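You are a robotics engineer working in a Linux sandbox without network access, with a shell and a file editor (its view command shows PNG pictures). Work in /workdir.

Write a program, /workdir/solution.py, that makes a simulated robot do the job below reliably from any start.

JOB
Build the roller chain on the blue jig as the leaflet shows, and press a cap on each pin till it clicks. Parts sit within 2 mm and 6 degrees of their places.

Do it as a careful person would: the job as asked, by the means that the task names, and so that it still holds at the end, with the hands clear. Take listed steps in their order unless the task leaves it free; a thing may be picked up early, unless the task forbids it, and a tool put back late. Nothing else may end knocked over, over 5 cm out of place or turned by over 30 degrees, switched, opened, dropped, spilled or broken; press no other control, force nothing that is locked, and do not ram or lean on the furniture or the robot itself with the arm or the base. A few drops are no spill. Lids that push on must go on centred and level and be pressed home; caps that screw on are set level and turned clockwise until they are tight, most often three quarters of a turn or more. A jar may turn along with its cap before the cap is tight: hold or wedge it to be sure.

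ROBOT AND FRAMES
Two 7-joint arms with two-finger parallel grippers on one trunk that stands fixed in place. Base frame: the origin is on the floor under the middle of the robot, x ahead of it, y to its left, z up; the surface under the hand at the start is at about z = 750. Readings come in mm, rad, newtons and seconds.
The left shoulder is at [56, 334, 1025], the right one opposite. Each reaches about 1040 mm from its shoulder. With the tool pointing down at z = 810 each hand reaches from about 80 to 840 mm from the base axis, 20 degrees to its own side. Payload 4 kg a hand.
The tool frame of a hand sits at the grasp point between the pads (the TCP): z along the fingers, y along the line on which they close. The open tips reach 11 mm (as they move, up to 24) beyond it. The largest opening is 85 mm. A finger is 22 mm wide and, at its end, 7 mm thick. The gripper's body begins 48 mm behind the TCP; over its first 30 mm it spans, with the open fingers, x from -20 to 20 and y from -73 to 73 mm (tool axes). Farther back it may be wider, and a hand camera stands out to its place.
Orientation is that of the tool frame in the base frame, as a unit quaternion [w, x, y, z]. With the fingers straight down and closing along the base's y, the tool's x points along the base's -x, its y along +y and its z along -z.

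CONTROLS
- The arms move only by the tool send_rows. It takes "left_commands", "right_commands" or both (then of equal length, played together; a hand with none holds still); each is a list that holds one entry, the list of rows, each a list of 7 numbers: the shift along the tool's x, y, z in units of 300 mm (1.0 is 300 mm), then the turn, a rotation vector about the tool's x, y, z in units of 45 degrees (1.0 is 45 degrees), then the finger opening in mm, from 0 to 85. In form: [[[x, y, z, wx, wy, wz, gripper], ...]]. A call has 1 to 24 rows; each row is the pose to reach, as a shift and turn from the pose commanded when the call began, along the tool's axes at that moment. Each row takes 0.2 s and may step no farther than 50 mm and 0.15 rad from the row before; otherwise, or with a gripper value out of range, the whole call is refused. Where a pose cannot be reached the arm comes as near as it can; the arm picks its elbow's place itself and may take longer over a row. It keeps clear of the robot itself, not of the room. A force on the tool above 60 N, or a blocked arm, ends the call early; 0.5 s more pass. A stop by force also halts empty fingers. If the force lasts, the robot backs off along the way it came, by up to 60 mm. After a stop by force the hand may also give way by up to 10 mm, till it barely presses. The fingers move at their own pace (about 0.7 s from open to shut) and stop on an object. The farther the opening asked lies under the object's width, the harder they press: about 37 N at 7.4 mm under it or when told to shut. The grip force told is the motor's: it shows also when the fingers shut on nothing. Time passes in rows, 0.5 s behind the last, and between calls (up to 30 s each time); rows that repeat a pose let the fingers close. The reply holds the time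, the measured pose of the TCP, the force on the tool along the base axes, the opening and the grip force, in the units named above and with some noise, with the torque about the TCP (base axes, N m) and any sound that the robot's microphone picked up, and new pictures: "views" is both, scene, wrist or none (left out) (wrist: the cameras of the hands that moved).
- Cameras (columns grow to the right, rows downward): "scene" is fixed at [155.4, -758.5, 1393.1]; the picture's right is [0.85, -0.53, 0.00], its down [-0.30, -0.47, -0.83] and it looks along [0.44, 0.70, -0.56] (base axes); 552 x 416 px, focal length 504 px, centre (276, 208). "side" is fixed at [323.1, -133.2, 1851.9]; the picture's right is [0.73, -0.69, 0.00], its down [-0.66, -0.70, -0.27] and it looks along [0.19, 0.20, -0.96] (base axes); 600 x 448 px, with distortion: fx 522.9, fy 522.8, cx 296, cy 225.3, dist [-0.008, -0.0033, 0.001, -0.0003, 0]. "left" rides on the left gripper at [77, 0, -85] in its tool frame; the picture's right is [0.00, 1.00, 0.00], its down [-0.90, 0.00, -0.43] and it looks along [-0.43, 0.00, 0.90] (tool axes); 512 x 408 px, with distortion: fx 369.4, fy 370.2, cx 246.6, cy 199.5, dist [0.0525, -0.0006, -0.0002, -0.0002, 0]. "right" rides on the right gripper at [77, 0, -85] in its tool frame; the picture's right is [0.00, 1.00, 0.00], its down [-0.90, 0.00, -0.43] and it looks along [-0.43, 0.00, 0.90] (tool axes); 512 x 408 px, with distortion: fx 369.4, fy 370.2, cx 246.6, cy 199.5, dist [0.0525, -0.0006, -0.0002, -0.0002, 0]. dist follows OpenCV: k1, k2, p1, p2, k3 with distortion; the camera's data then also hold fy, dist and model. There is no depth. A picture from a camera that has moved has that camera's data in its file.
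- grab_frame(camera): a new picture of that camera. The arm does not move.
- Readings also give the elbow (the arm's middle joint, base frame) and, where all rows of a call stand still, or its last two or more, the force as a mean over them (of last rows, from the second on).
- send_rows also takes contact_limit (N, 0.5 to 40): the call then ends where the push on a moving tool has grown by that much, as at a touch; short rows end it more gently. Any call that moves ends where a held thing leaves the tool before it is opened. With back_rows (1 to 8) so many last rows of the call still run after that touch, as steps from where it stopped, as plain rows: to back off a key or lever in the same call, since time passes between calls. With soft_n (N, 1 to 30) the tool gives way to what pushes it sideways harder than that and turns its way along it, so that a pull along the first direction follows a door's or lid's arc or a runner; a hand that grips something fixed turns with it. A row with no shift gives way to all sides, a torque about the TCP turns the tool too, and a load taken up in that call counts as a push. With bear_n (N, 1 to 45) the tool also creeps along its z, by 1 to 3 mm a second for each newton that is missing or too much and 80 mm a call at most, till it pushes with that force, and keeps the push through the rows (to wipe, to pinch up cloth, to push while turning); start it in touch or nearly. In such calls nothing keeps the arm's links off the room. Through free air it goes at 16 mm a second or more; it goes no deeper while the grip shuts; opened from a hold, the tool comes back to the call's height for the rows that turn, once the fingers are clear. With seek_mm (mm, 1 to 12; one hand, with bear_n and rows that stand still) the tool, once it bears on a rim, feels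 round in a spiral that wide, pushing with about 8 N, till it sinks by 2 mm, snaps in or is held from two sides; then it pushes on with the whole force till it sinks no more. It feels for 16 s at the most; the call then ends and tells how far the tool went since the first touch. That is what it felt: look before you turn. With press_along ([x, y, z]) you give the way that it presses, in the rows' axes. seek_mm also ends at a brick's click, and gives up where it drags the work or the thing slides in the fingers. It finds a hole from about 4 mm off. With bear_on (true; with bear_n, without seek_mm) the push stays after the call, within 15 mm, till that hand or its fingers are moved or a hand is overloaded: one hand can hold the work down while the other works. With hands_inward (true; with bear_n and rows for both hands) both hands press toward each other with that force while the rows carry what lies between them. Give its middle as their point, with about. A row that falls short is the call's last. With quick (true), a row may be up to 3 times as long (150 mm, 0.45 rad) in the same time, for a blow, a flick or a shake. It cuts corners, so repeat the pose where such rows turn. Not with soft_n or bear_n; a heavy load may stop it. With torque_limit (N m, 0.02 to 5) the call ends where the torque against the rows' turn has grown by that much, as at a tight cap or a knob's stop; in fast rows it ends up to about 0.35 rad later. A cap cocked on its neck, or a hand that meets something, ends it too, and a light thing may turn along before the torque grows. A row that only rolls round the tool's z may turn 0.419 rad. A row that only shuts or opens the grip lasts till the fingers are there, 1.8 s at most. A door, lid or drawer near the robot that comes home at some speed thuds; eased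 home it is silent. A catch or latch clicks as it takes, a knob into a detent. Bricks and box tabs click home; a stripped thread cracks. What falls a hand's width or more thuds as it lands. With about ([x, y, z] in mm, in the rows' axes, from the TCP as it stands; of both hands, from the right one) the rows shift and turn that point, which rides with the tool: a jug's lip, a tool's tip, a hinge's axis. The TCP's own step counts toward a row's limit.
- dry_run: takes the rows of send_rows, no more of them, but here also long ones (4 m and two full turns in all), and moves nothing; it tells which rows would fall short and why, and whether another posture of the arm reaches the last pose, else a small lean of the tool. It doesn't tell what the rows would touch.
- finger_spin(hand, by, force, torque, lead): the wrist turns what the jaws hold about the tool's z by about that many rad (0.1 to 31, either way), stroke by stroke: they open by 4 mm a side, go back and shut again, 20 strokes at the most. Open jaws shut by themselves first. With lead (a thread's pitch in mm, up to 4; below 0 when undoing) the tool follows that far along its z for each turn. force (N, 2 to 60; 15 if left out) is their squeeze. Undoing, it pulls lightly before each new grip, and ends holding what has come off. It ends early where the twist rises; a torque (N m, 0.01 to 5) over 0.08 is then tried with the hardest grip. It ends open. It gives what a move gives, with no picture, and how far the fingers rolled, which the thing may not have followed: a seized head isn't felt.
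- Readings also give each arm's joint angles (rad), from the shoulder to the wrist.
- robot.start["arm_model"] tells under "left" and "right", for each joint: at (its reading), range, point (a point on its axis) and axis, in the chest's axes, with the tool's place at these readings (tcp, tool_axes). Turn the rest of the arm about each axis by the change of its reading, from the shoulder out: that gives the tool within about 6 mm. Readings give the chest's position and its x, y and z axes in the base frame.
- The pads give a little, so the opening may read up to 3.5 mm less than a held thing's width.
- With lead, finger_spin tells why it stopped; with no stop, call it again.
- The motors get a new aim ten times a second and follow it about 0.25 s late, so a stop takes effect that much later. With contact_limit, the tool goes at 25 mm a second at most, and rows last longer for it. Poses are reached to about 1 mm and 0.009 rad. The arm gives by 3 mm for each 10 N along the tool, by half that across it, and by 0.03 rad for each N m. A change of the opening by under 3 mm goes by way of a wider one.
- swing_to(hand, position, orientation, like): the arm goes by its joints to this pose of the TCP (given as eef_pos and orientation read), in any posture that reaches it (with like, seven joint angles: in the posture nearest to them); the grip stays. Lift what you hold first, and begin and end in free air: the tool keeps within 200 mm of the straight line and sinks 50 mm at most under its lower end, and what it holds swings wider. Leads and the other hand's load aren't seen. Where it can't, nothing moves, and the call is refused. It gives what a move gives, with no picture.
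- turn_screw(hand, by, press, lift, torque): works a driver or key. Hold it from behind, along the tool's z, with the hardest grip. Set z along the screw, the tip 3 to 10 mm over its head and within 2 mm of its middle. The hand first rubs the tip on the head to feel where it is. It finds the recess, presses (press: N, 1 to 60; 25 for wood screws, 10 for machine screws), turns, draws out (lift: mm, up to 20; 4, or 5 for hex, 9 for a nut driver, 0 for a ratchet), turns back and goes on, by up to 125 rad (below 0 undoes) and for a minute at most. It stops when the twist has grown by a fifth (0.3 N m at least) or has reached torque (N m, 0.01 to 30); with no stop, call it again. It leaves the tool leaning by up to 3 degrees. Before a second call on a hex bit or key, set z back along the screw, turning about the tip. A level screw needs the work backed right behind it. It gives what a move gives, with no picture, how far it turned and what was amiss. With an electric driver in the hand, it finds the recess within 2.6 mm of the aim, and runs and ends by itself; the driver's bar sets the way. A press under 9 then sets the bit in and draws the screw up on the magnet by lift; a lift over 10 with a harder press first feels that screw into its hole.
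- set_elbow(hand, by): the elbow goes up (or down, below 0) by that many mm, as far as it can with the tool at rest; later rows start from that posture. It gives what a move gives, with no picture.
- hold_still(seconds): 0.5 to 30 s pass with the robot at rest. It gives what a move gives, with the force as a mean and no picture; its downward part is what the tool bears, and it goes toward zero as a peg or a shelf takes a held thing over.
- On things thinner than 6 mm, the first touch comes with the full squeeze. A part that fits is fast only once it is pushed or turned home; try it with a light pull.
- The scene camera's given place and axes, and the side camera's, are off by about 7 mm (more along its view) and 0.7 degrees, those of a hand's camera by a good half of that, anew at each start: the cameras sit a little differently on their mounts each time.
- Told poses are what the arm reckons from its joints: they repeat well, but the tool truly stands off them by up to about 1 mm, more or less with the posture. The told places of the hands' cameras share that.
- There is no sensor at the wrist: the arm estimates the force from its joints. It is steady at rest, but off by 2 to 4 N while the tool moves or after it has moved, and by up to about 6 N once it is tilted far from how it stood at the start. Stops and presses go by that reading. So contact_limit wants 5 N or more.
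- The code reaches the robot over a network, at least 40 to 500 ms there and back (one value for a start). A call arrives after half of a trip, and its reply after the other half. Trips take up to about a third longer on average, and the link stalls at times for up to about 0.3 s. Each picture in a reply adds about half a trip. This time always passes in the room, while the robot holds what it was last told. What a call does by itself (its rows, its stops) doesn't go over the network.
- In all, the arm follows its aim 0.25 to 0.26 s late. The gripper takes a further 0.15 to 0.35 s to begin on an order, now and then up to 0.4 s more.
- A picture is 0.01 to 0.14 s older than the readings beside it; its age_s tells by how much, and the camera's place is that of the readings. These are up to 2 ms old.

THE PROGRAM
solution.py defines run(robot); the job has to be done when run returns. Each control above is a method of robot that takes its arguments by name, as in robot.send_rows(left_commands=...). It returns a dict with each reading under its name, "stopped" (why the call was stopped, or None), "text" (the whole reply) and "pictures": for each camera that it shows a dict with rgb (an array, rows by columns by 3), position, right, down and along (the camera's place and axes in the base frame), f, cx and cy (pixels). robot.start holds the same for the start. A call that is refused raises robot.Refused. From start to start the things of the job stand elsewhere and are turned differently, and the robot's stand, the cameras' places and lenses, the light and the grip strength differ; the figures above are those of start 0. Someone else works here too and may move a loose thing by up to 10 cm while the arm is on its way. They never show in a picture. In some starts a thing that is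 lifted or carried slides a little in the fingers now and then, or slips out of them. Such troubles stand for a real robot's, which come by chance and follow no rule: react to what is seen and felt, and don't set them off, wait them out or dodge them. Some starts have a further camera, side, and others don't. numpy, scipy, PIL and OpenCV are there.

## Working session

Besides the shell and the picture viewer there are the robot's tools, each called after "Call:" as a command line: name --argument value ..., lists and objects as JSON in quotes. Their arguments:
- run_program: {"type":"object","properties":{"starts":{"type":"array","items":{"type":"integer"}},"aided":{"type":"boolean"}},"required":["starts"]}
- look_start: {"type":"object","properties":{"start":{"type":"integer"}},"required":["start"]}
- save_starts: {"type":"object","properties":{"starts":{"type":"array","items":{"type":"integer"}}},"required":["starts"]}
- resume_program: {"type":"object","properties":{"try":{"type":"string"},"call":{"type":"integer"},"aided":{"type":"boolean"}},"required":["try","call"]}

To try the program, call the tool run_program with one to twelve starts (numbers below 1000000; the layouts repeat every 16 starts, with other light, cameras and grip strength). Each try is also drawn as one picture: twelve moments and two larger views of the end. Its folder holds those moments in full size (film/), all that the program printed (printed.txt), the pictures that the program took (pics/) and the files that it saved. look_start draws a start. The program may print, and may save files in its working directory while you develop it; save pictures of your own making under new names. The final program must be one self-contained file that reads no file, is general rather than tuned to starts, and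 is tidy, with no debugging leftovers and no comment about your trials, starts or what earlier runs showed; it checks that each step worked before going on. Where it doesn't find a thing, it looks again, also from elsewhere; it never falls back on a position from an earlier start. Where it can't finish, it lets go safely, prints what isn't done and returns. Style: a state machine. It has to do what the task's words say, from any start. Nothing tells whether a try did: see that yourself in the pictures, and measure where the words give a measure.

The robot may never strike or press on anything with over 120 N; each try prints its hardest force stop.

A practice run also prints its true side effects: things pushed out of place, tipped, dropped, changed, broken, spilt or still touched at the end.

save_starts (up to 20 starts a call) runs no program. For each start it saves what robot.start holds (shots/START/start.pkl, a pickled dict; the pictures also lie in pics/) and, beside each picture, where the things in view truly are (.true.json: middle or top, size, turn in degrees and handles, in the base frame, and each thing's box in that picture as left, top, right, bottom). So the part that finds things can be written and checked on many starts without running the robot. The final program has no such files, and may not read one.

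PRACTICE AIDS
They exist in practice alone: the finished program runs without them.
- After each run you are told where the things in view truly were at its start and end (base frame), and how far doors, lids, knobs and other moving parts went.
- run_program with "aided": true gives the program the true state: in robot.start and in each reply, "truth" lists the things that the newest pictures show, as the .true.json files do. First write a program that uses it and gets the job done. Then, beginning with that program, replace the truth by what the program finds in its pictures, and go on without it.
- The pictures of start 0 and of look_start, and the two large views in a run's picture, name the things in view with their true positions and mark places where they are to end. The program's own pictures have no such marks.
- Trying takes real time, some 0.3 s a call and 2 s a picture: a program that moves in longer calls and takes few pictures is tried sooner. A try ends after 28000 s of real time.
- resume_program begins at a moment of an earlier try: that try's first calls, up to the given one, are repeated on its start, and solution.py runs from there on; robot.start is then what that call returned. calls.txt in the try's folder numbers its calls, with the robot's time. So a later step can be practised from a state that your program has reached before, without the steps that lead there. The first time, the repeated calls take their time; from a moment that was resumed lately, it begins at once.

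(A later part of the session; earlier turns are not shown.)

View /workdir/runs/012_start6/film.png

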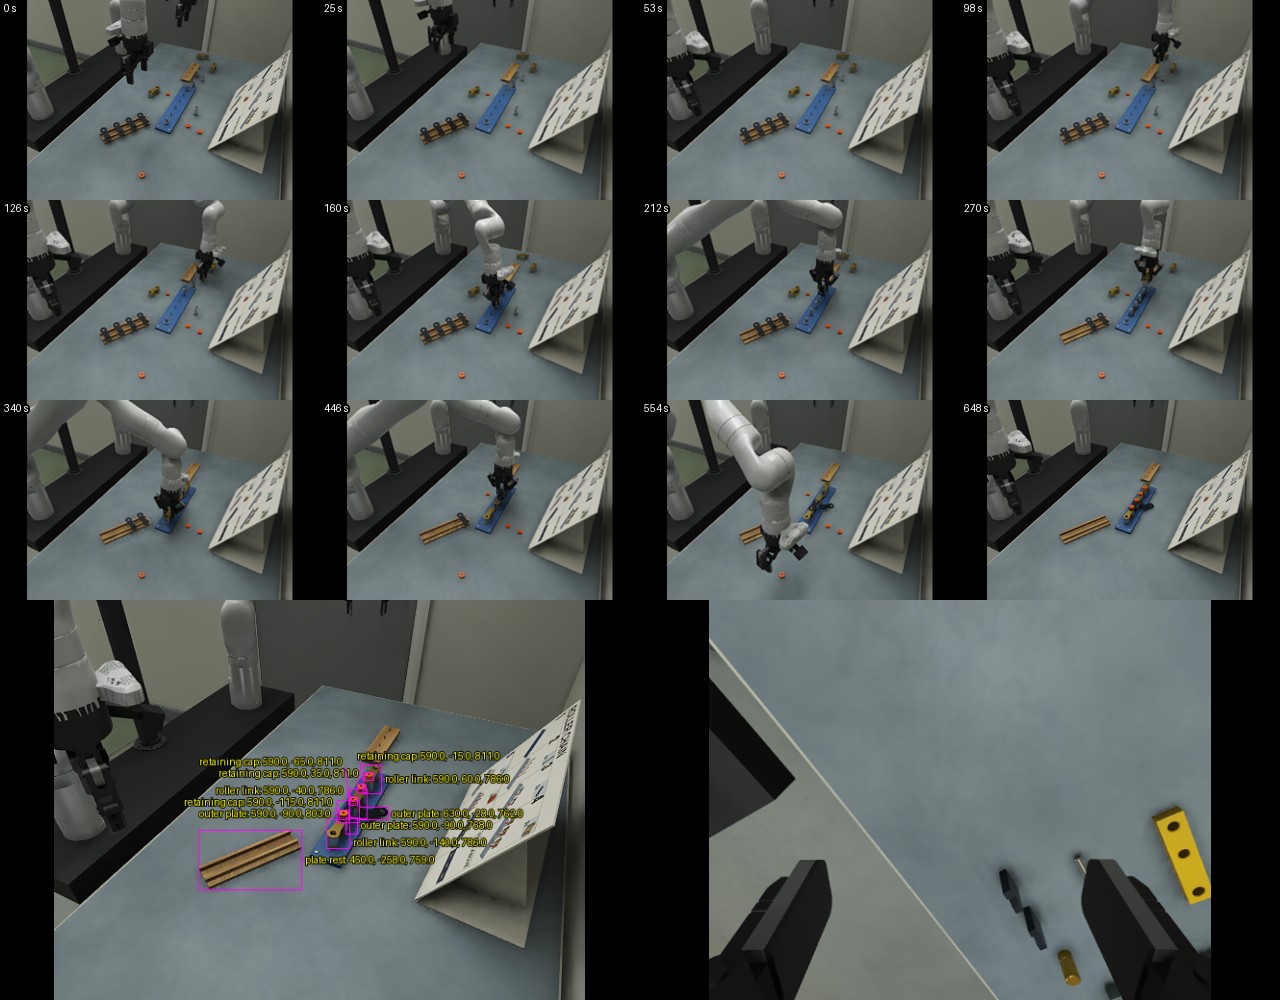

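```bash
cd /workdir; wc -l dev/src/*.py dev/*.py; sed -n 320,450p runs/012_start6/log.txt | cut -c1-230
```

```text
   124 dev/src/a_geometry.py
   153 dev/src/b_shapes.py
   242 dev/src/c_view.py
   221 dev/src/d_scene.py
   147 dev/src/e_hand.py
   183 dev/src/f_plan.py
   328 dev/src/g_job.py
    43 dev/base0.py
    48 dev/base1.py
     9 dev/build.py
    92 dev/collect.py
    14 dev/crop.py
    53 dev/dbg.py
    23 dev/e1.py
    10 dev/e2.py
    37 dev/lib.py
     6 dev/m1.py
    38 dev/m2.py
    39 dev/m3.py
     5 dev/m4.py
    28 dev/m5.py
    16 dev/m6.py
    16 dev/mont.py
     8 dev/t1.py
    20 dev/t10.py
    23 dev/t11.py
    10 dev/t12.py
    19 dev/t13.py
    27 dev/t14.py
    15 dev/t15.py
     6 dev/t2.py
    16 dev/t3.py
    22 dev/t4.py
    11 dev/t5.py
    26 dev/t6.py
    32 dev/t7.py
    25 dev/t8.py
     9 dev/t9.py
    21 dev/t_cal.py
    25 dev/v0.py
    99 dev/v1.py
  2289 total
     gap -0.2
CHECK 
  186 t342 send r [ 589.6 -141.   799.9] [-90.  -2.  -1.] op32.1 F[-1  2  2]   
  187 t343 send r [ 589.5 -140.5  842.3] [-90.  -2.  -2.] op32.1 F[-1  0  0]   
  188 t345 send r [ 589.5 -140.5  842.4] [-90.  -2.  -2.] op84.9 F[-1  0  0]   
  189 pic
     check 0.73 [-0.8 -0.1  0.4  0.2  0.1 -0.1]
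## roller link 1 is in place
CHOOSE 
LOOK plate[ 464. -233.  765.]t4c0.68 r pick [ 471.1 -237.1  788.1] [149.  24.   1.] put [590.  -83.4 827.1] [-90.  20.   0.] upper plate 1 cost 7.4
  190 t350 send r [ 497.6 -251.2  857.5] [148.  24.   1.] op84.9 F[0 0 1]   
  191 pic
     update 5.7s +plate[ -4. -28. 752.]t0c0.44
GRASP plate[ 464. -234.  770.]t0c0.81 r pick [ 464.  -234.4  791.7] [147.   0.   0.] put [589.9  10.1 825.2] [-90.  -0.   0.] upper plate 2 cost 0.8
  192 t357 send r [ 497.6 -251.9  856.9] [148.  24.   1.] op36.9 F[0 0 1]   
  193 t359 send r [ 464.6 -234.4  800.9] [147.  -0.  -0.] op36.3 F[-1  0  1]   
  194 t360 send r [ 463.7 -234.6  792.3] [147.   0.   0.] op36.3 F[0 1 1] cont7  
  195 t362 send r [ 463.4 -234.7  792. ] [147.   0.   0.] op20.1 F[0 1 1]   
CARRY 
  196 t367 send r [591.   10.4 856.5] [-90.   0.   0.] op20.1 F[-1  0  0]   
ALIGN 
  197 pic
     held 0.16 change [ 1.1  0.1  0.2 -0.   1.   0.9]
     align err [ -1.4  -1.3 -17.2  -0.8  -0.3   1.3] jig [0.  0.1 0.3]
  198 t368 send r [589.2   8.9 842.5] [-89.   1.   0.] op20.1 F[-1  1  2]   
  199 pic
     held 0.00 change [-0.6 -0.3 -0.1 -0.1 -2.6  1.5]
     align err [ 0.7  1.  -3.2  2.3  0.2  1.5] jig [0.2 0.  0.5]
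  200 t370 send r [593.5 -17.2 890.5] [-87.  -2.   0.] op20.1 F[0 1 0]   
  201 pic
     held 0.00 change [-0.  0.  0.  0.  0. -0.]
     align err [ -3.9  25.8 -51.    0.4  -0.   -0.4] jig [-0.4 -0.2  0.5]
  202 t372 send r [593.9 -17.  890.7] [-88.  -2.   0.] op20.1 F[0 0 0]   
  203 pic
     held 0.00 change [-0. -0.  0.  0.  0. -0.]
     align err [ -4.3  25.5 -51.3  -0.3   0.2   0.1] jig [-0.3 -0.2  0.5]
  204 t373 send r [593.1 -17.4 890.3] [-88.  -2.  -0.] op20.1 F[0 1 0]   
  205 pic
     held 0.00 change [-0.  0.  0.  0.  0. -0.]
     align err [ -3.4  25.8 -50.8  -0.   -0.3   0.1] jig [-0.3 -0.4  0.7]
  206 t374 send r [593.6 -17.  890.3] [-87.  -1.   0.] op20.1 F[0 0 0]   
INSERT 
  207 t375 send r [593.6 -17.2 889.6] [-88.  -2.   1.] op20.1 F[1 0 1]   
  208 t376 send r [594.1 -16.8 873.7] [-88.  -2.   0.] op20.1 F[0 0 0] cont7  
     gap 47.2
  209 t396 send r [591.8 -13.3 833.9] [-88.  -2.   0.] op20.1 F[-3 -2  6] bear6 seek3  the right tool went since the first touch: [-1.8, 3.4, 0.1]
     gap 7.4
  210 t398 send r [592.3 -13.1 833.4] [-88.  -2.   0.] op20.1 F[-1  0  1] cont12 CONTACT 
     gap 6.9
  211 t415 send r [593.5 -16.  833.6] [-88.  -2.   0.] op20.1 F[1 2 7] bear6 seek3  the right tool went since the first touch: [0.8, -2.7, 0.0]
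     gap 7.1
  212 t416 send r [594.2 -15.4 833.6] [-88.  -2.   0.] op20.1 F[-1  1  0] cont12 CONTACT 
     gap 7.1
  213 t417 send r [594.8 -15.3 840.2] [-88.  -2.   0.] op20.1 F[ 0  1 -2]   
ALIGN 
  214 pic
     held 0.00 change [-0. -0.  0. -0.  0. -0.]
     align err [-5.  23.7 -1.4 -0.4  0.2  0.4] jig [-0.2 -0.3  0.1]
  215 t419 send r [594.  -17.  889.9] [-87.  -2.   0.] op20.1 F[ 0 -1  0]   
  216 pic
     held 0.00 change [ 0. -0.  0.  0.  0.  0.]
     align err [ -4.4  25.8 -50.9   0.1   0.1  -0.1] jig [-0.6  0.2  0. ]
  217 t420 send r [593.6 -16.3 891. ] [-87.  -2.   0.] op20.1 F[0 0 0]   
  218 pic
     held 0.00 change [-0.  0.  0. -0. -0.  0.]
     align err [ -3.7  25.4 -51.6   0.2   0.1  -0.2] jig [-0.1  0.3  0.5]
  219 t422 send r [594.3 -17.6 890.9] [-88.  -2.   0.] op20.1 F[1 1 0]   
  220 pic
     held 0.00 change [ 0.  0. -0.  0.  0. -0.]
     align err [ -4.2  26.3 -51.5  -0.3  -0.1   0.3] jig [0.  0.1 0.6]
  221 t423 send r [593.5 -16.5 889.6] [-87.  -2.   0.] op20.1 F[1 0 1]   
  222 pic
     held 0.00 change [0. 0. 0. 0. 0. 0.]
     align err [ -3.7  25.3 -50.2  -0.3  -0.1  -0.2] jig [-0.4  0.1  0.5]
  223 t424 send r [593.8 -16.5 890.9] [-87.  -2.   0.] op20.1 F[0 0 0]   
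INSERT 
  224 t425 send r [592.6 -17.  888.2] [-88.  -1.  -0.] op20.1 F[0 1 2]   
  225 t426 send r [594.3 -16.9 874.4] [-87.  -2.   0.] op20.1 F[0 1 1] cont7  
     gap 48.0
  226 t446 send r [596.7 -20.  833.4] [-87.  -3.   0.] op20.1 F[-3  6  7] bear6 seek3  the right tool went since the first touch: [1.5, -3.5, 0.0]
     gap 7.1
  227 t448 send r [596.5 -20.  833.4] [-87.  -3.   0.] op20.1 F[-2  2  2] cont12 CONTACT 
     gap 7.1
  228 t465 send r [593.9 -19.4 833.2] [-89.  -3.   1.] op20.1 F[1 0 5] bear6 seek3  the right tool went since the first touch: [-3.0, 0.2, -0.1]
     gap 6.9
  229 t466 send r [594.7 -19.2 833.4] [-88.  -3.   1.] op20.1 F[-2  0  1] cont12 CONTACT 
     gap 7.1
  230 t467 send r [594.8 -19.3 840.8] [-88.  -3.   1.] op20.1 F[-1  2 -1]   
ALIGN 
  231 pic
     held 0.00 change [ 0.  0.  0.  0.  0. -0.]
     align err [-5.  27.8 -2.2 -1.2  0.7  0.2] jig [-0.1 -0.  -0.1]
  232 t469 send r [593.8 -16.2 889.4] [-88.  -2.   0.] op20.1 F[ 0  2 -2]   
  233 pic
     held 0.00 change [-0.  0.  0.  0.  0. -0.]
     align err [ -3.9  25.2 -50.4   0.2  -0.    0.2] jig [-0.4  0.1  0.2]
  234 t470 send r [593.9 -16.1 890.2] [-87.  -2.   0.] op20.1 F[ 0  1 -2]   
  235 pic
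     held 0.00 change [-0.  0.  0.  0.  0.  0.]
     align err [ -3.8  25.  -50.9   0.2   0.   -0.3] jig [-0.1  0.1  0.4]
  236 t471 send r [594.3 -17.5 891.3] [-88.  -2.  -0.] op20.1 F[ 0  2 -2]   
  237 pic
     held 0.00 change [-0.  0.  0.  0.  0.  0.]
     align err [ -4.2  26.2 -51.9  -0.2  -0.2   0.1] jig [-0.2 -0.   0.5]
  238 t472 send r [593.8 -16.7 889.7] [-88.  -2.   0.] op20.1 F[ 0  0 -1]   
  239 pic
     held 0.00 change [-0.  0. -0.  0.  0. -0.]
     align err [ -3.7  25.4 -50.4   0.3  -0.    0.1] jig [-0.1 -0.2  0.5]
  240 t474 send r [593.7 -16.6 889.6] [-87.  -2.   1.] op20.1 F[ 0  0 -1]   
INSERT 
  241 t475 send r [593.9 -17.4 888.7] [-88.  -2.  -0.] op20.1 F[-1  1  0]   
  242 t476 send r [593.4 -17.4 874. ] [-88.  -2.   0.] op20.1 F[0 1 2] cont7  
     gap 47.7
  243 t497 send r [594.8 -21.1 833.2] [-87.  -2.   1.] op20.1 F[0 3 5] bear6 seek3  the right tool went since the first touch: [1.1, -4.4, -0.1]
     gap 6.9
  244 t498 send r [595.  -21.6 833.2] [-88.  -2.   0.] op20.1 F[-1  1  2] cont12 CONTACT 
     gap 6.9
  245 t515 send r [596.4 -20.6 833.4] [-88.  -2.   0.] op20.1 F[-4  3  5] bear6 seek3  the right tool went since the first touch: [1.4, 1.2, 0.1]
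     gap 7.1
  246 t517 send r [596.4 -20.7 833.4] [-88.  -3.   0.] op20.1 F[-2  1  1] cont12 CONTACT 
     gap 7.1
CHECK 
  247 t518 send r [597.  -20.6 832.4] [-88.  -3.   0.] op32.1 F[0 2 1]   
  248 t519 send r [597.  -20.7 878. ] [-88.  -3.   0.] op32.1 F[ 0 -1 -1]   
  249 t521 send r [596.9 -20.4 877.7] [-88.  -3.   0.] op85.2 F[ 1 -1  0]   
  250 pic
     check 0.53 [ 0.2  0.6 -1.5  3.  -0.3  0. ]
## upper plate 2 is in place
CHOOSE 
LOOK plate[ 493. -189.  770.]t0c0.75 r pick [ 493.4 -188.8  791. ] [147.   0.  -0.] put [589.9 -89.9 824.2] [-90.  -0.  -0.] upper plate 1 cost 0.5
  251 t526 send r [ 493.1 -189.1  866.7] [147.  -0.  -0.] op85.2 F[2 1 1]   
```

```bash
cd /workdir; cat dev/src/g_job.py
```

```text
# ---------------------------------------------------------------- the job

# Poses for looking over the table with the left hand (x, y, z, yaw, lean); the right hand mirrors them.
SURVEYS = [[(400, 390, 1050, 15, 0), (400, 130, 1050, 0, 0), (620, 130, 1020, 0, 10), (620, 390, 1020, 15, 10),
            (560, 470, 1020, 75, 0)],
           [(420, 400, 1020, 170, -24), (420, 130, 1020, 150, -24), (640, 130, 1020, 160, -24),
            (640, 400, 1020, 180, -24)]]
MOST_TRIES = 90


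def held_pose(view, shape, hold, others):
    """A held part's pose in the tool frame, from a view: near where it was, unless it has clearly slid."""
    def fitted(guess, shifts, turns, windows):
        part = Thing(shape, view.tool @ guess)
        fit([view], [part], stiffness(shifts, turns, view.tool.rot), windows, others)
        return Outline(view, part, others).agreement(), view.tool.inverse() @ part.pose

    mark, pose = fitted(hold, [2, 0.8, 0.6], [0.7, 3, 1.5], (6, 4, 3, 2, 2))
    if mark < 0.75:
        guesses = [hold.nudged(np.r_[x, 0, z, angle * DEG * Y]) for x, z, angle in product((-4, 0, 4), (0, 5), (-14, 0, 14))]
        slid = max((fitted(guess, [4, 1, 4], [2, 10, 3], (12, 8, 5, 3, 2, 2)) for guess in guesses), key=itemgetter(0))
        if slid[0] > mark + 0.05:
            return slid
    return mark, pose


class Job:
    """A state machine: each state is a method that returns the next state."""

    def __init__(self, robot):
        self.hands = [Hand(robot, "left"), Hand(robot, "right")]
        self.hand = self.scene = self.plan = self.hold = self.lost_at = None
        self.surveys, self.tries, self.searches, self.failed_picks = [], 0, 0, []
        self.setbacks = Counter()

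    def run(self):
        state = self.survey
        while state:
            try:
                state = state()
            except Dropped:
                state = self.lose
            except Blocked:
                state = self.unblock

    # ---- helpers

    def room(self, without=None):
        return self.scene.room(without) if self.scene else Room(Relief(Relief().heights + 200))

    def use(self, hand):
        """Makes this the working hand, with the other one out of its way."""
        for other in self.hands:
            if other is not hand and other.misses(other.home, 20):
                self.hand = other
                other.travel(other.home, self.room())
        self.hand = hand

    def view_from(self, hand, pose):
        self.use(hand)
        hand.travel(pose, self.room())
        hand.open(OPEN)
        return hand.view()

    def sweep(self, poses):
        views = []
        for hand, (x, y, z, yaw, lean) in product(self.hands, poses):
            with suppress(Blocked):
                views.append((hand, self.view_from(hand, Pose([x, y * hand.side, z],
                                                              tool_rot(yaw * hand.side * DEG, lean * DEG)))))
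        return views

    def view_of(self, spot, distance, yaws, hands=None):
        """A view of the spot by the hand that gets one most easily, or None."""
        room = self.room()
        options = [(hand.strain(pose) + 3 * (hand is not self.hand), hand, pose) for hand in hands or self.hands
                   for pose in [room.viewpoint(hand, spot, distance, yaws)] if pose]
        return self.view_from(*min(options, key=itemgetter(0))[1:]) if options else None

    def open_slots(self):
        for step in STEPS:
            slots = [slot for slot in step if slot not in self.scene.built]
            if slots:
                return slots
        return []

    def in_the_way(self, part):
        corners = self.scene.jig.pose.local(part.pose(part.shape.solids.corners))
        return (abs(corners[:, :2]) < [145, 32]).all(1).any()

    def plan_for(self, part):
        slots = [slot for slot in self.open_slots() if slot.shape is part.shape]
        return Planner(self.scene, part, slots, self.failed_picks).best(self.hands)

    def load(self):
        return self.hold(wire(self.plan.part.shape.solids.pieces, 10))

    def jig_in(self, view, others=()):
        """The jig's pose as this view shows it, which takes out what is left of the arm's and camera's errors."""
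        chain = [copy(thing) for thing in (self.scene.jig, *self.scene.built.values())]
        fit([view], chain, stiffness([1.5, 1.5, 0.7], [0.15, 0.15, 0.3]), (6, 4, 3, 2, 2), [*self.scene.loose, *others])
        return chain[0].pose

    def gap(self, seat):
        """How far the held part stands above that pose."""
        return (self.hand.pose @ self.hold).pos[2] - seat.pos[2]

    def give_back(self):
        """Lets go of the part where it is, and counts it as loose again."""
        part = self.plan.part
        part.pose = self.hand.pose @ self.hold
        if part.shape not in ROUND and part.pose.rot[2, 2] < 0:
            part.pose = part.pose @ Pose(rot=spin(np.pi * X))
        self.hand.open(min(self.plan.width + 12, OPEN))
        self.hand.rise(45)
        self.scene.loose.append(part)

    # ---- states

    def survey(self):
        """Finds the jig, calibrates both cameras on it, and finds the parts."""
        for poses in SURVEYS:
            self.surveys += self.sweep(poses)
            for hand in self.hands:
                hand.grey = table_grey([view for owner, view in self.surveys if owner is hand])
            views = [View(view.picture, view.tool, view.opening, hand.mount, hand.grey) for hand, view in self.surveys]
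            guess = next(patches(views, JIG), None)
            if guess:
                self.scene = Scene(Thing(JIG, guess), views)
                return self.calibrate
        return self.finish

    def calibrate(self):
        close = []
        for hand in self.hands[::-1]:
            jig, offset = self.scene.jig.pose, 30 * hand.side
            for along, distance, yaws in ((-offset, 290, (90, 75)), (offset, 210, (150, 180)), (0, 250, (-90, -120)),
                                          (2 * offset, 170, (-150, 180))):
                with suppress(Blocked):
                    view = self.view_of(jig.pos + along * Y, distance, np.multiply(yaws, hand.side), [hand])
                    close += [(hand, view)] if view else []

        def fresh(pairs, owners):
            return [View(view.picture, view.tool, view.opening, hand.mount, hand.grey)
                    for hand, view in pairs if hand in owners]

        mounts, pose, counts = calibrate([fresh(self.surveys + close, [hand]) for hand in self.hands],
                                         [hand.mount for hand in self.hands], self.scene.jig.pose)
        if min(counts) < 2:
            print("The jig does not show well enough to both cameras.")
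            return self.finish
        for hand, mount in zip(self.hands, mounts):
            hand.mount = mount
        self.scene = Scene(Thing(JIG, pose), fresh(self.surveys, self.hands))
        self.scene.update(fresh(self.surveys, self.hands))
        return self.choose

    def choose(self):
        """Picks the next part to move: first what lies in the chain's way, then what the leaflet asks for."""
        slots = self.open_slots()
        self.tries += 1
        if not slots or self.tries > MOST_TRIES:
            return self.finish
        wanted = [part for part in self.scene.loose if part.shape is slots[0].shape or self.in_the_way(part)]
        wanted.sort(key=lambda part: (self.setbacks[part] // 2, not self.in_the_way(part), part.credit < SURE,
                                      -abs(part.pose.pos[1])))
        self.plan = next(filter(None, (self.plan_for(part) for part in wanted if self.setbacks[part] < 6)), None)
        return self.look if self.plan else self.search

    def search(self):
        """Looks over the table again, from other places than the last time."""
        self.searches += 1
        if self.searches > 8:
            return self.finish
        self.scene.update([view for _, view in self.sweep(SURVEYS[self.searches % 2])])
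        return self.choose

    def look(self):
        """Takes a close look at the part, and plans the grip from that."""
        hand, part, pick = self.plan.hand, self.plan.part, self.plan.pick
        pose = pick @ Pose(-75 * Z)
        pose = pose.raised(max(self.room().lack_in_passing(pose, OPEN, [Z]), 0))
        self.scene.update([self.view_from(hand, pose)])
        self.plan = self.plan_for(part) if part in self.scene.loose else None
        if not self.plan or self.plan.hand is not hand or norm(self.plan.pick.pos - pick.pos) > 25:
            self.setbacks[part] += 1
            return self.choose
        return self.grasp

    def grasp(self):
        hand, part, pick = self.hand, self.plan.part, self.plan.pick
        room = self.room()
        hand.open(self.plan.opening)
        hand.travel(pick.raised(room.lack(pick, [0, hand.grip]) + 5), room)
        hand.lower(pick)
        if hand.pose.pos[2] < pick.pos[2] + 3:
            if hand.reply["stopped"]:
                hand.move(hand.pose.raised(1.2))
            tool = hand.pose
            hand.open(0)
            if abs(hand.opening - self.plan.width) < 3.5:
                hand.held_width, self.hold = hand.opening, tool.inverse() @ part.pose
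                self.hold.pos[1] = 0
                self.scene.loose.remove(part)
                return self.carry
            hand.open(self.plan.opening)
        hand.rise(50)
        self.failed_picks.append(pick)
        self.setbacks[part] += 1
        return self.look if self.setbacks[part] < 6 else self.choose

    def carry(self):
        slot = self.plan.slot
        self.hand.travel(self.plan.put.raised(slot.entry + 22 if slot else 22), self.room(), self.load())
        return self.align if slot else self.set_down

    def set_down(self):
        """Stands the part on the table, the right way up as far as the fingers let it."""
        hand, shape = self.hand, self.plan.part.shape
        _, self.hold = held_pose(hand.view(), shape, self.hold, [])
        now = hand.pose @ self.hold
        rest, _ = settled(shape, now.rot)
        goal = Pose([*now.pos[:2], TABLE]) @ rest @ self.hold.inverse()
        hand.move(goal.raised(max(self.room().lack(goal, [hand.opening]), 8)))
        hand.lower(goal.raised(-3), 6)
        self.give_back()
        self.setbacks[self.plan.part] += 1
        self.plan = self.plan_for(self.plan.part)
        return self.look if self.plan and self.setbacks[self.plan.part] < 6 else self.choose

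    def align(self):
        """Brings the part just over its place, by views that show both the part and the jig."""
        hand, slot = self.hand, self.plan.slot
        for _ in range(5):
            view = hand.view()
            mark, self.hold = held_pose(view, slot.shape, self.hold, [])
            now = hand.pose @ self.hold
            seat = self.jig_in(view, [Thing(slot.shape, now)]) @ slot.pose
            heading = seat.rot.T @ now.rot[:, 0]
            yaw = np.arctan2(heading[1], heading[0])
            self.seat = seat @ Pose(rot=spin((yaw if slot.shape in ROUND else np.pi * round(yaw / np.pi)) * Z))
            error = self.seat.raised(slot.entry + 4).twist_from(now)
            if norm(error[:2]) < 1.2 and abs(error[2]) < 3 and norm(error[3:]) < 2 * DEG:
                return self.insert
            hand.move(self.seat.raised(slot.entry + 4) @ self.hold.inverse())
        return self.insert

    def insert(self):
        """Lowers the part into its place; where it comes down on a rim, the hand feels for the hole."""
        hand, slot = self.hand, self.plan.slot
        hand.clicked = False
        hand.move(self.seat.raised(slot.entry + 2) @ self.hold.inverse())
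        hand.lower(self.seat.raised(-3) @ self.hold.inverse())
        for _ in range(2):
            if hand.clicked or slot.shape is not CAP and self.gap(self.seat) < 2.5:
                break
            if self.gap(self.seat) > slot.entry - 2.5:
                hand.press(6, seek_mm=3)
            hand.lower(hand.pose.raised(-self.gap(self.seat) - 4), 12)
        if hand.clicked or slot.shape is not CAP and self.gap(self.seat) < 2.5:
            return self.check
        self.setbacks[self.plan.part] += 1
        if self.gap(self.seat) > slot.entry - 3 and self.setbacks[self.plan.part] % 3:
            hand.rise(8)
            return self.align
        return self.check

    def check(self):
        """Lets go and looks whether the part sits in its place."""
        hand, part, slot = self.hand, self.plan.part, self.plan.slot
        self.give_back()
        hand.open(OPEN)
        view = hand.view()
        seat = self.jig_in(view, [part]) @ self.scene.jig.pose.inverse() @ self.seat
        seen = Thing(part.shape, seat)
        fit([view], [seen], stiffness([2, 2, 1], [3, 3, 3]), (6, 4, 3, 2, 2), self.scene.things(part))
        error = seen.pose.twist_from(seat)
        mark = Outline(view, seen, self.scene.things(part)).agreement()
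        if mark > 0.4 and norm(error[:3]) < 3 and norm(error[3:]) < 6 * DEG and (hand.clicked or part.shape is not CAP):
            self.scene.loose.remove(part)
            part.pose, self.scene.built[slot] = self.scene.jig.pose @ slot.pose, part
            print(f"{slot.name} is in place")
        else:
            self.scene.update([view])
        return self.choose

    def lose(self):
        """The part has slipped out: looks for it where it was last held."""
        print(f"A {self.plan.part.shape.name} slipped out of the fingers.")
        shape, known = self.plan.part.shape, list(self.scene.loose)
        spots = [np.r_[pos[:2], TABLE] for pos in (self.hand.pose.pos, self.plan.pick.pos)]
        self.hand.rise(20)
        for spot in spots:
            view = self.view_of(spot, 300, range(0, 360, 30))
            self.scene.update([view] if view else [])
            if any(part.shape is shape and part not in known for part in self.scene.loose):
                break
        return self.choose

    def unblock(self):
        """The arm fell short: a held part goes back on the table, and that way of gripping it is avoided."""
        self.tries += 1
        if self.tries > MOST_TRIES or not self.plan:
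            return self.finish
        self.failed_picks.append(self.plan.pick)
        self.setbacks[self.plan.part] += 1
        if self.hand.held_width:
            planner = Planner(self.scene, Thing(self.plan.part.shape, self.hand.pose @ self.hold), [], [])
            put = next(planner.puts(self.hand, self.hand.pose, self.hold, self.plan.width, 200), None)
            self.plan = self.plan._replace(put=put[2] if put else self.plan.pick, slot=None)
            return self.carry
        return self.choose

    def finish(self):
        """Leaves both hands empty and clear, and says what is not done."""
        for hand in self.hands:
            with suppress(Blocked, Dropped):
                if hand.held_width:
                    hand.lower(hand.pose.raised(TABLE - hand.pose.pos[2]), 6)
                    hand.open(min(hand.opening + 12, OPEN))
                hand.travel(hand.home, self.room())
        missing = [slot.name for step in STEPS for slot in step if not self.scene or slot not in self.scene.built]
        print("Not done: " + ", ".join(missing) if missing else "The chain is built and all four caps have clicked.")
        return None


def run(robot):
    Job(robot).run()
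```

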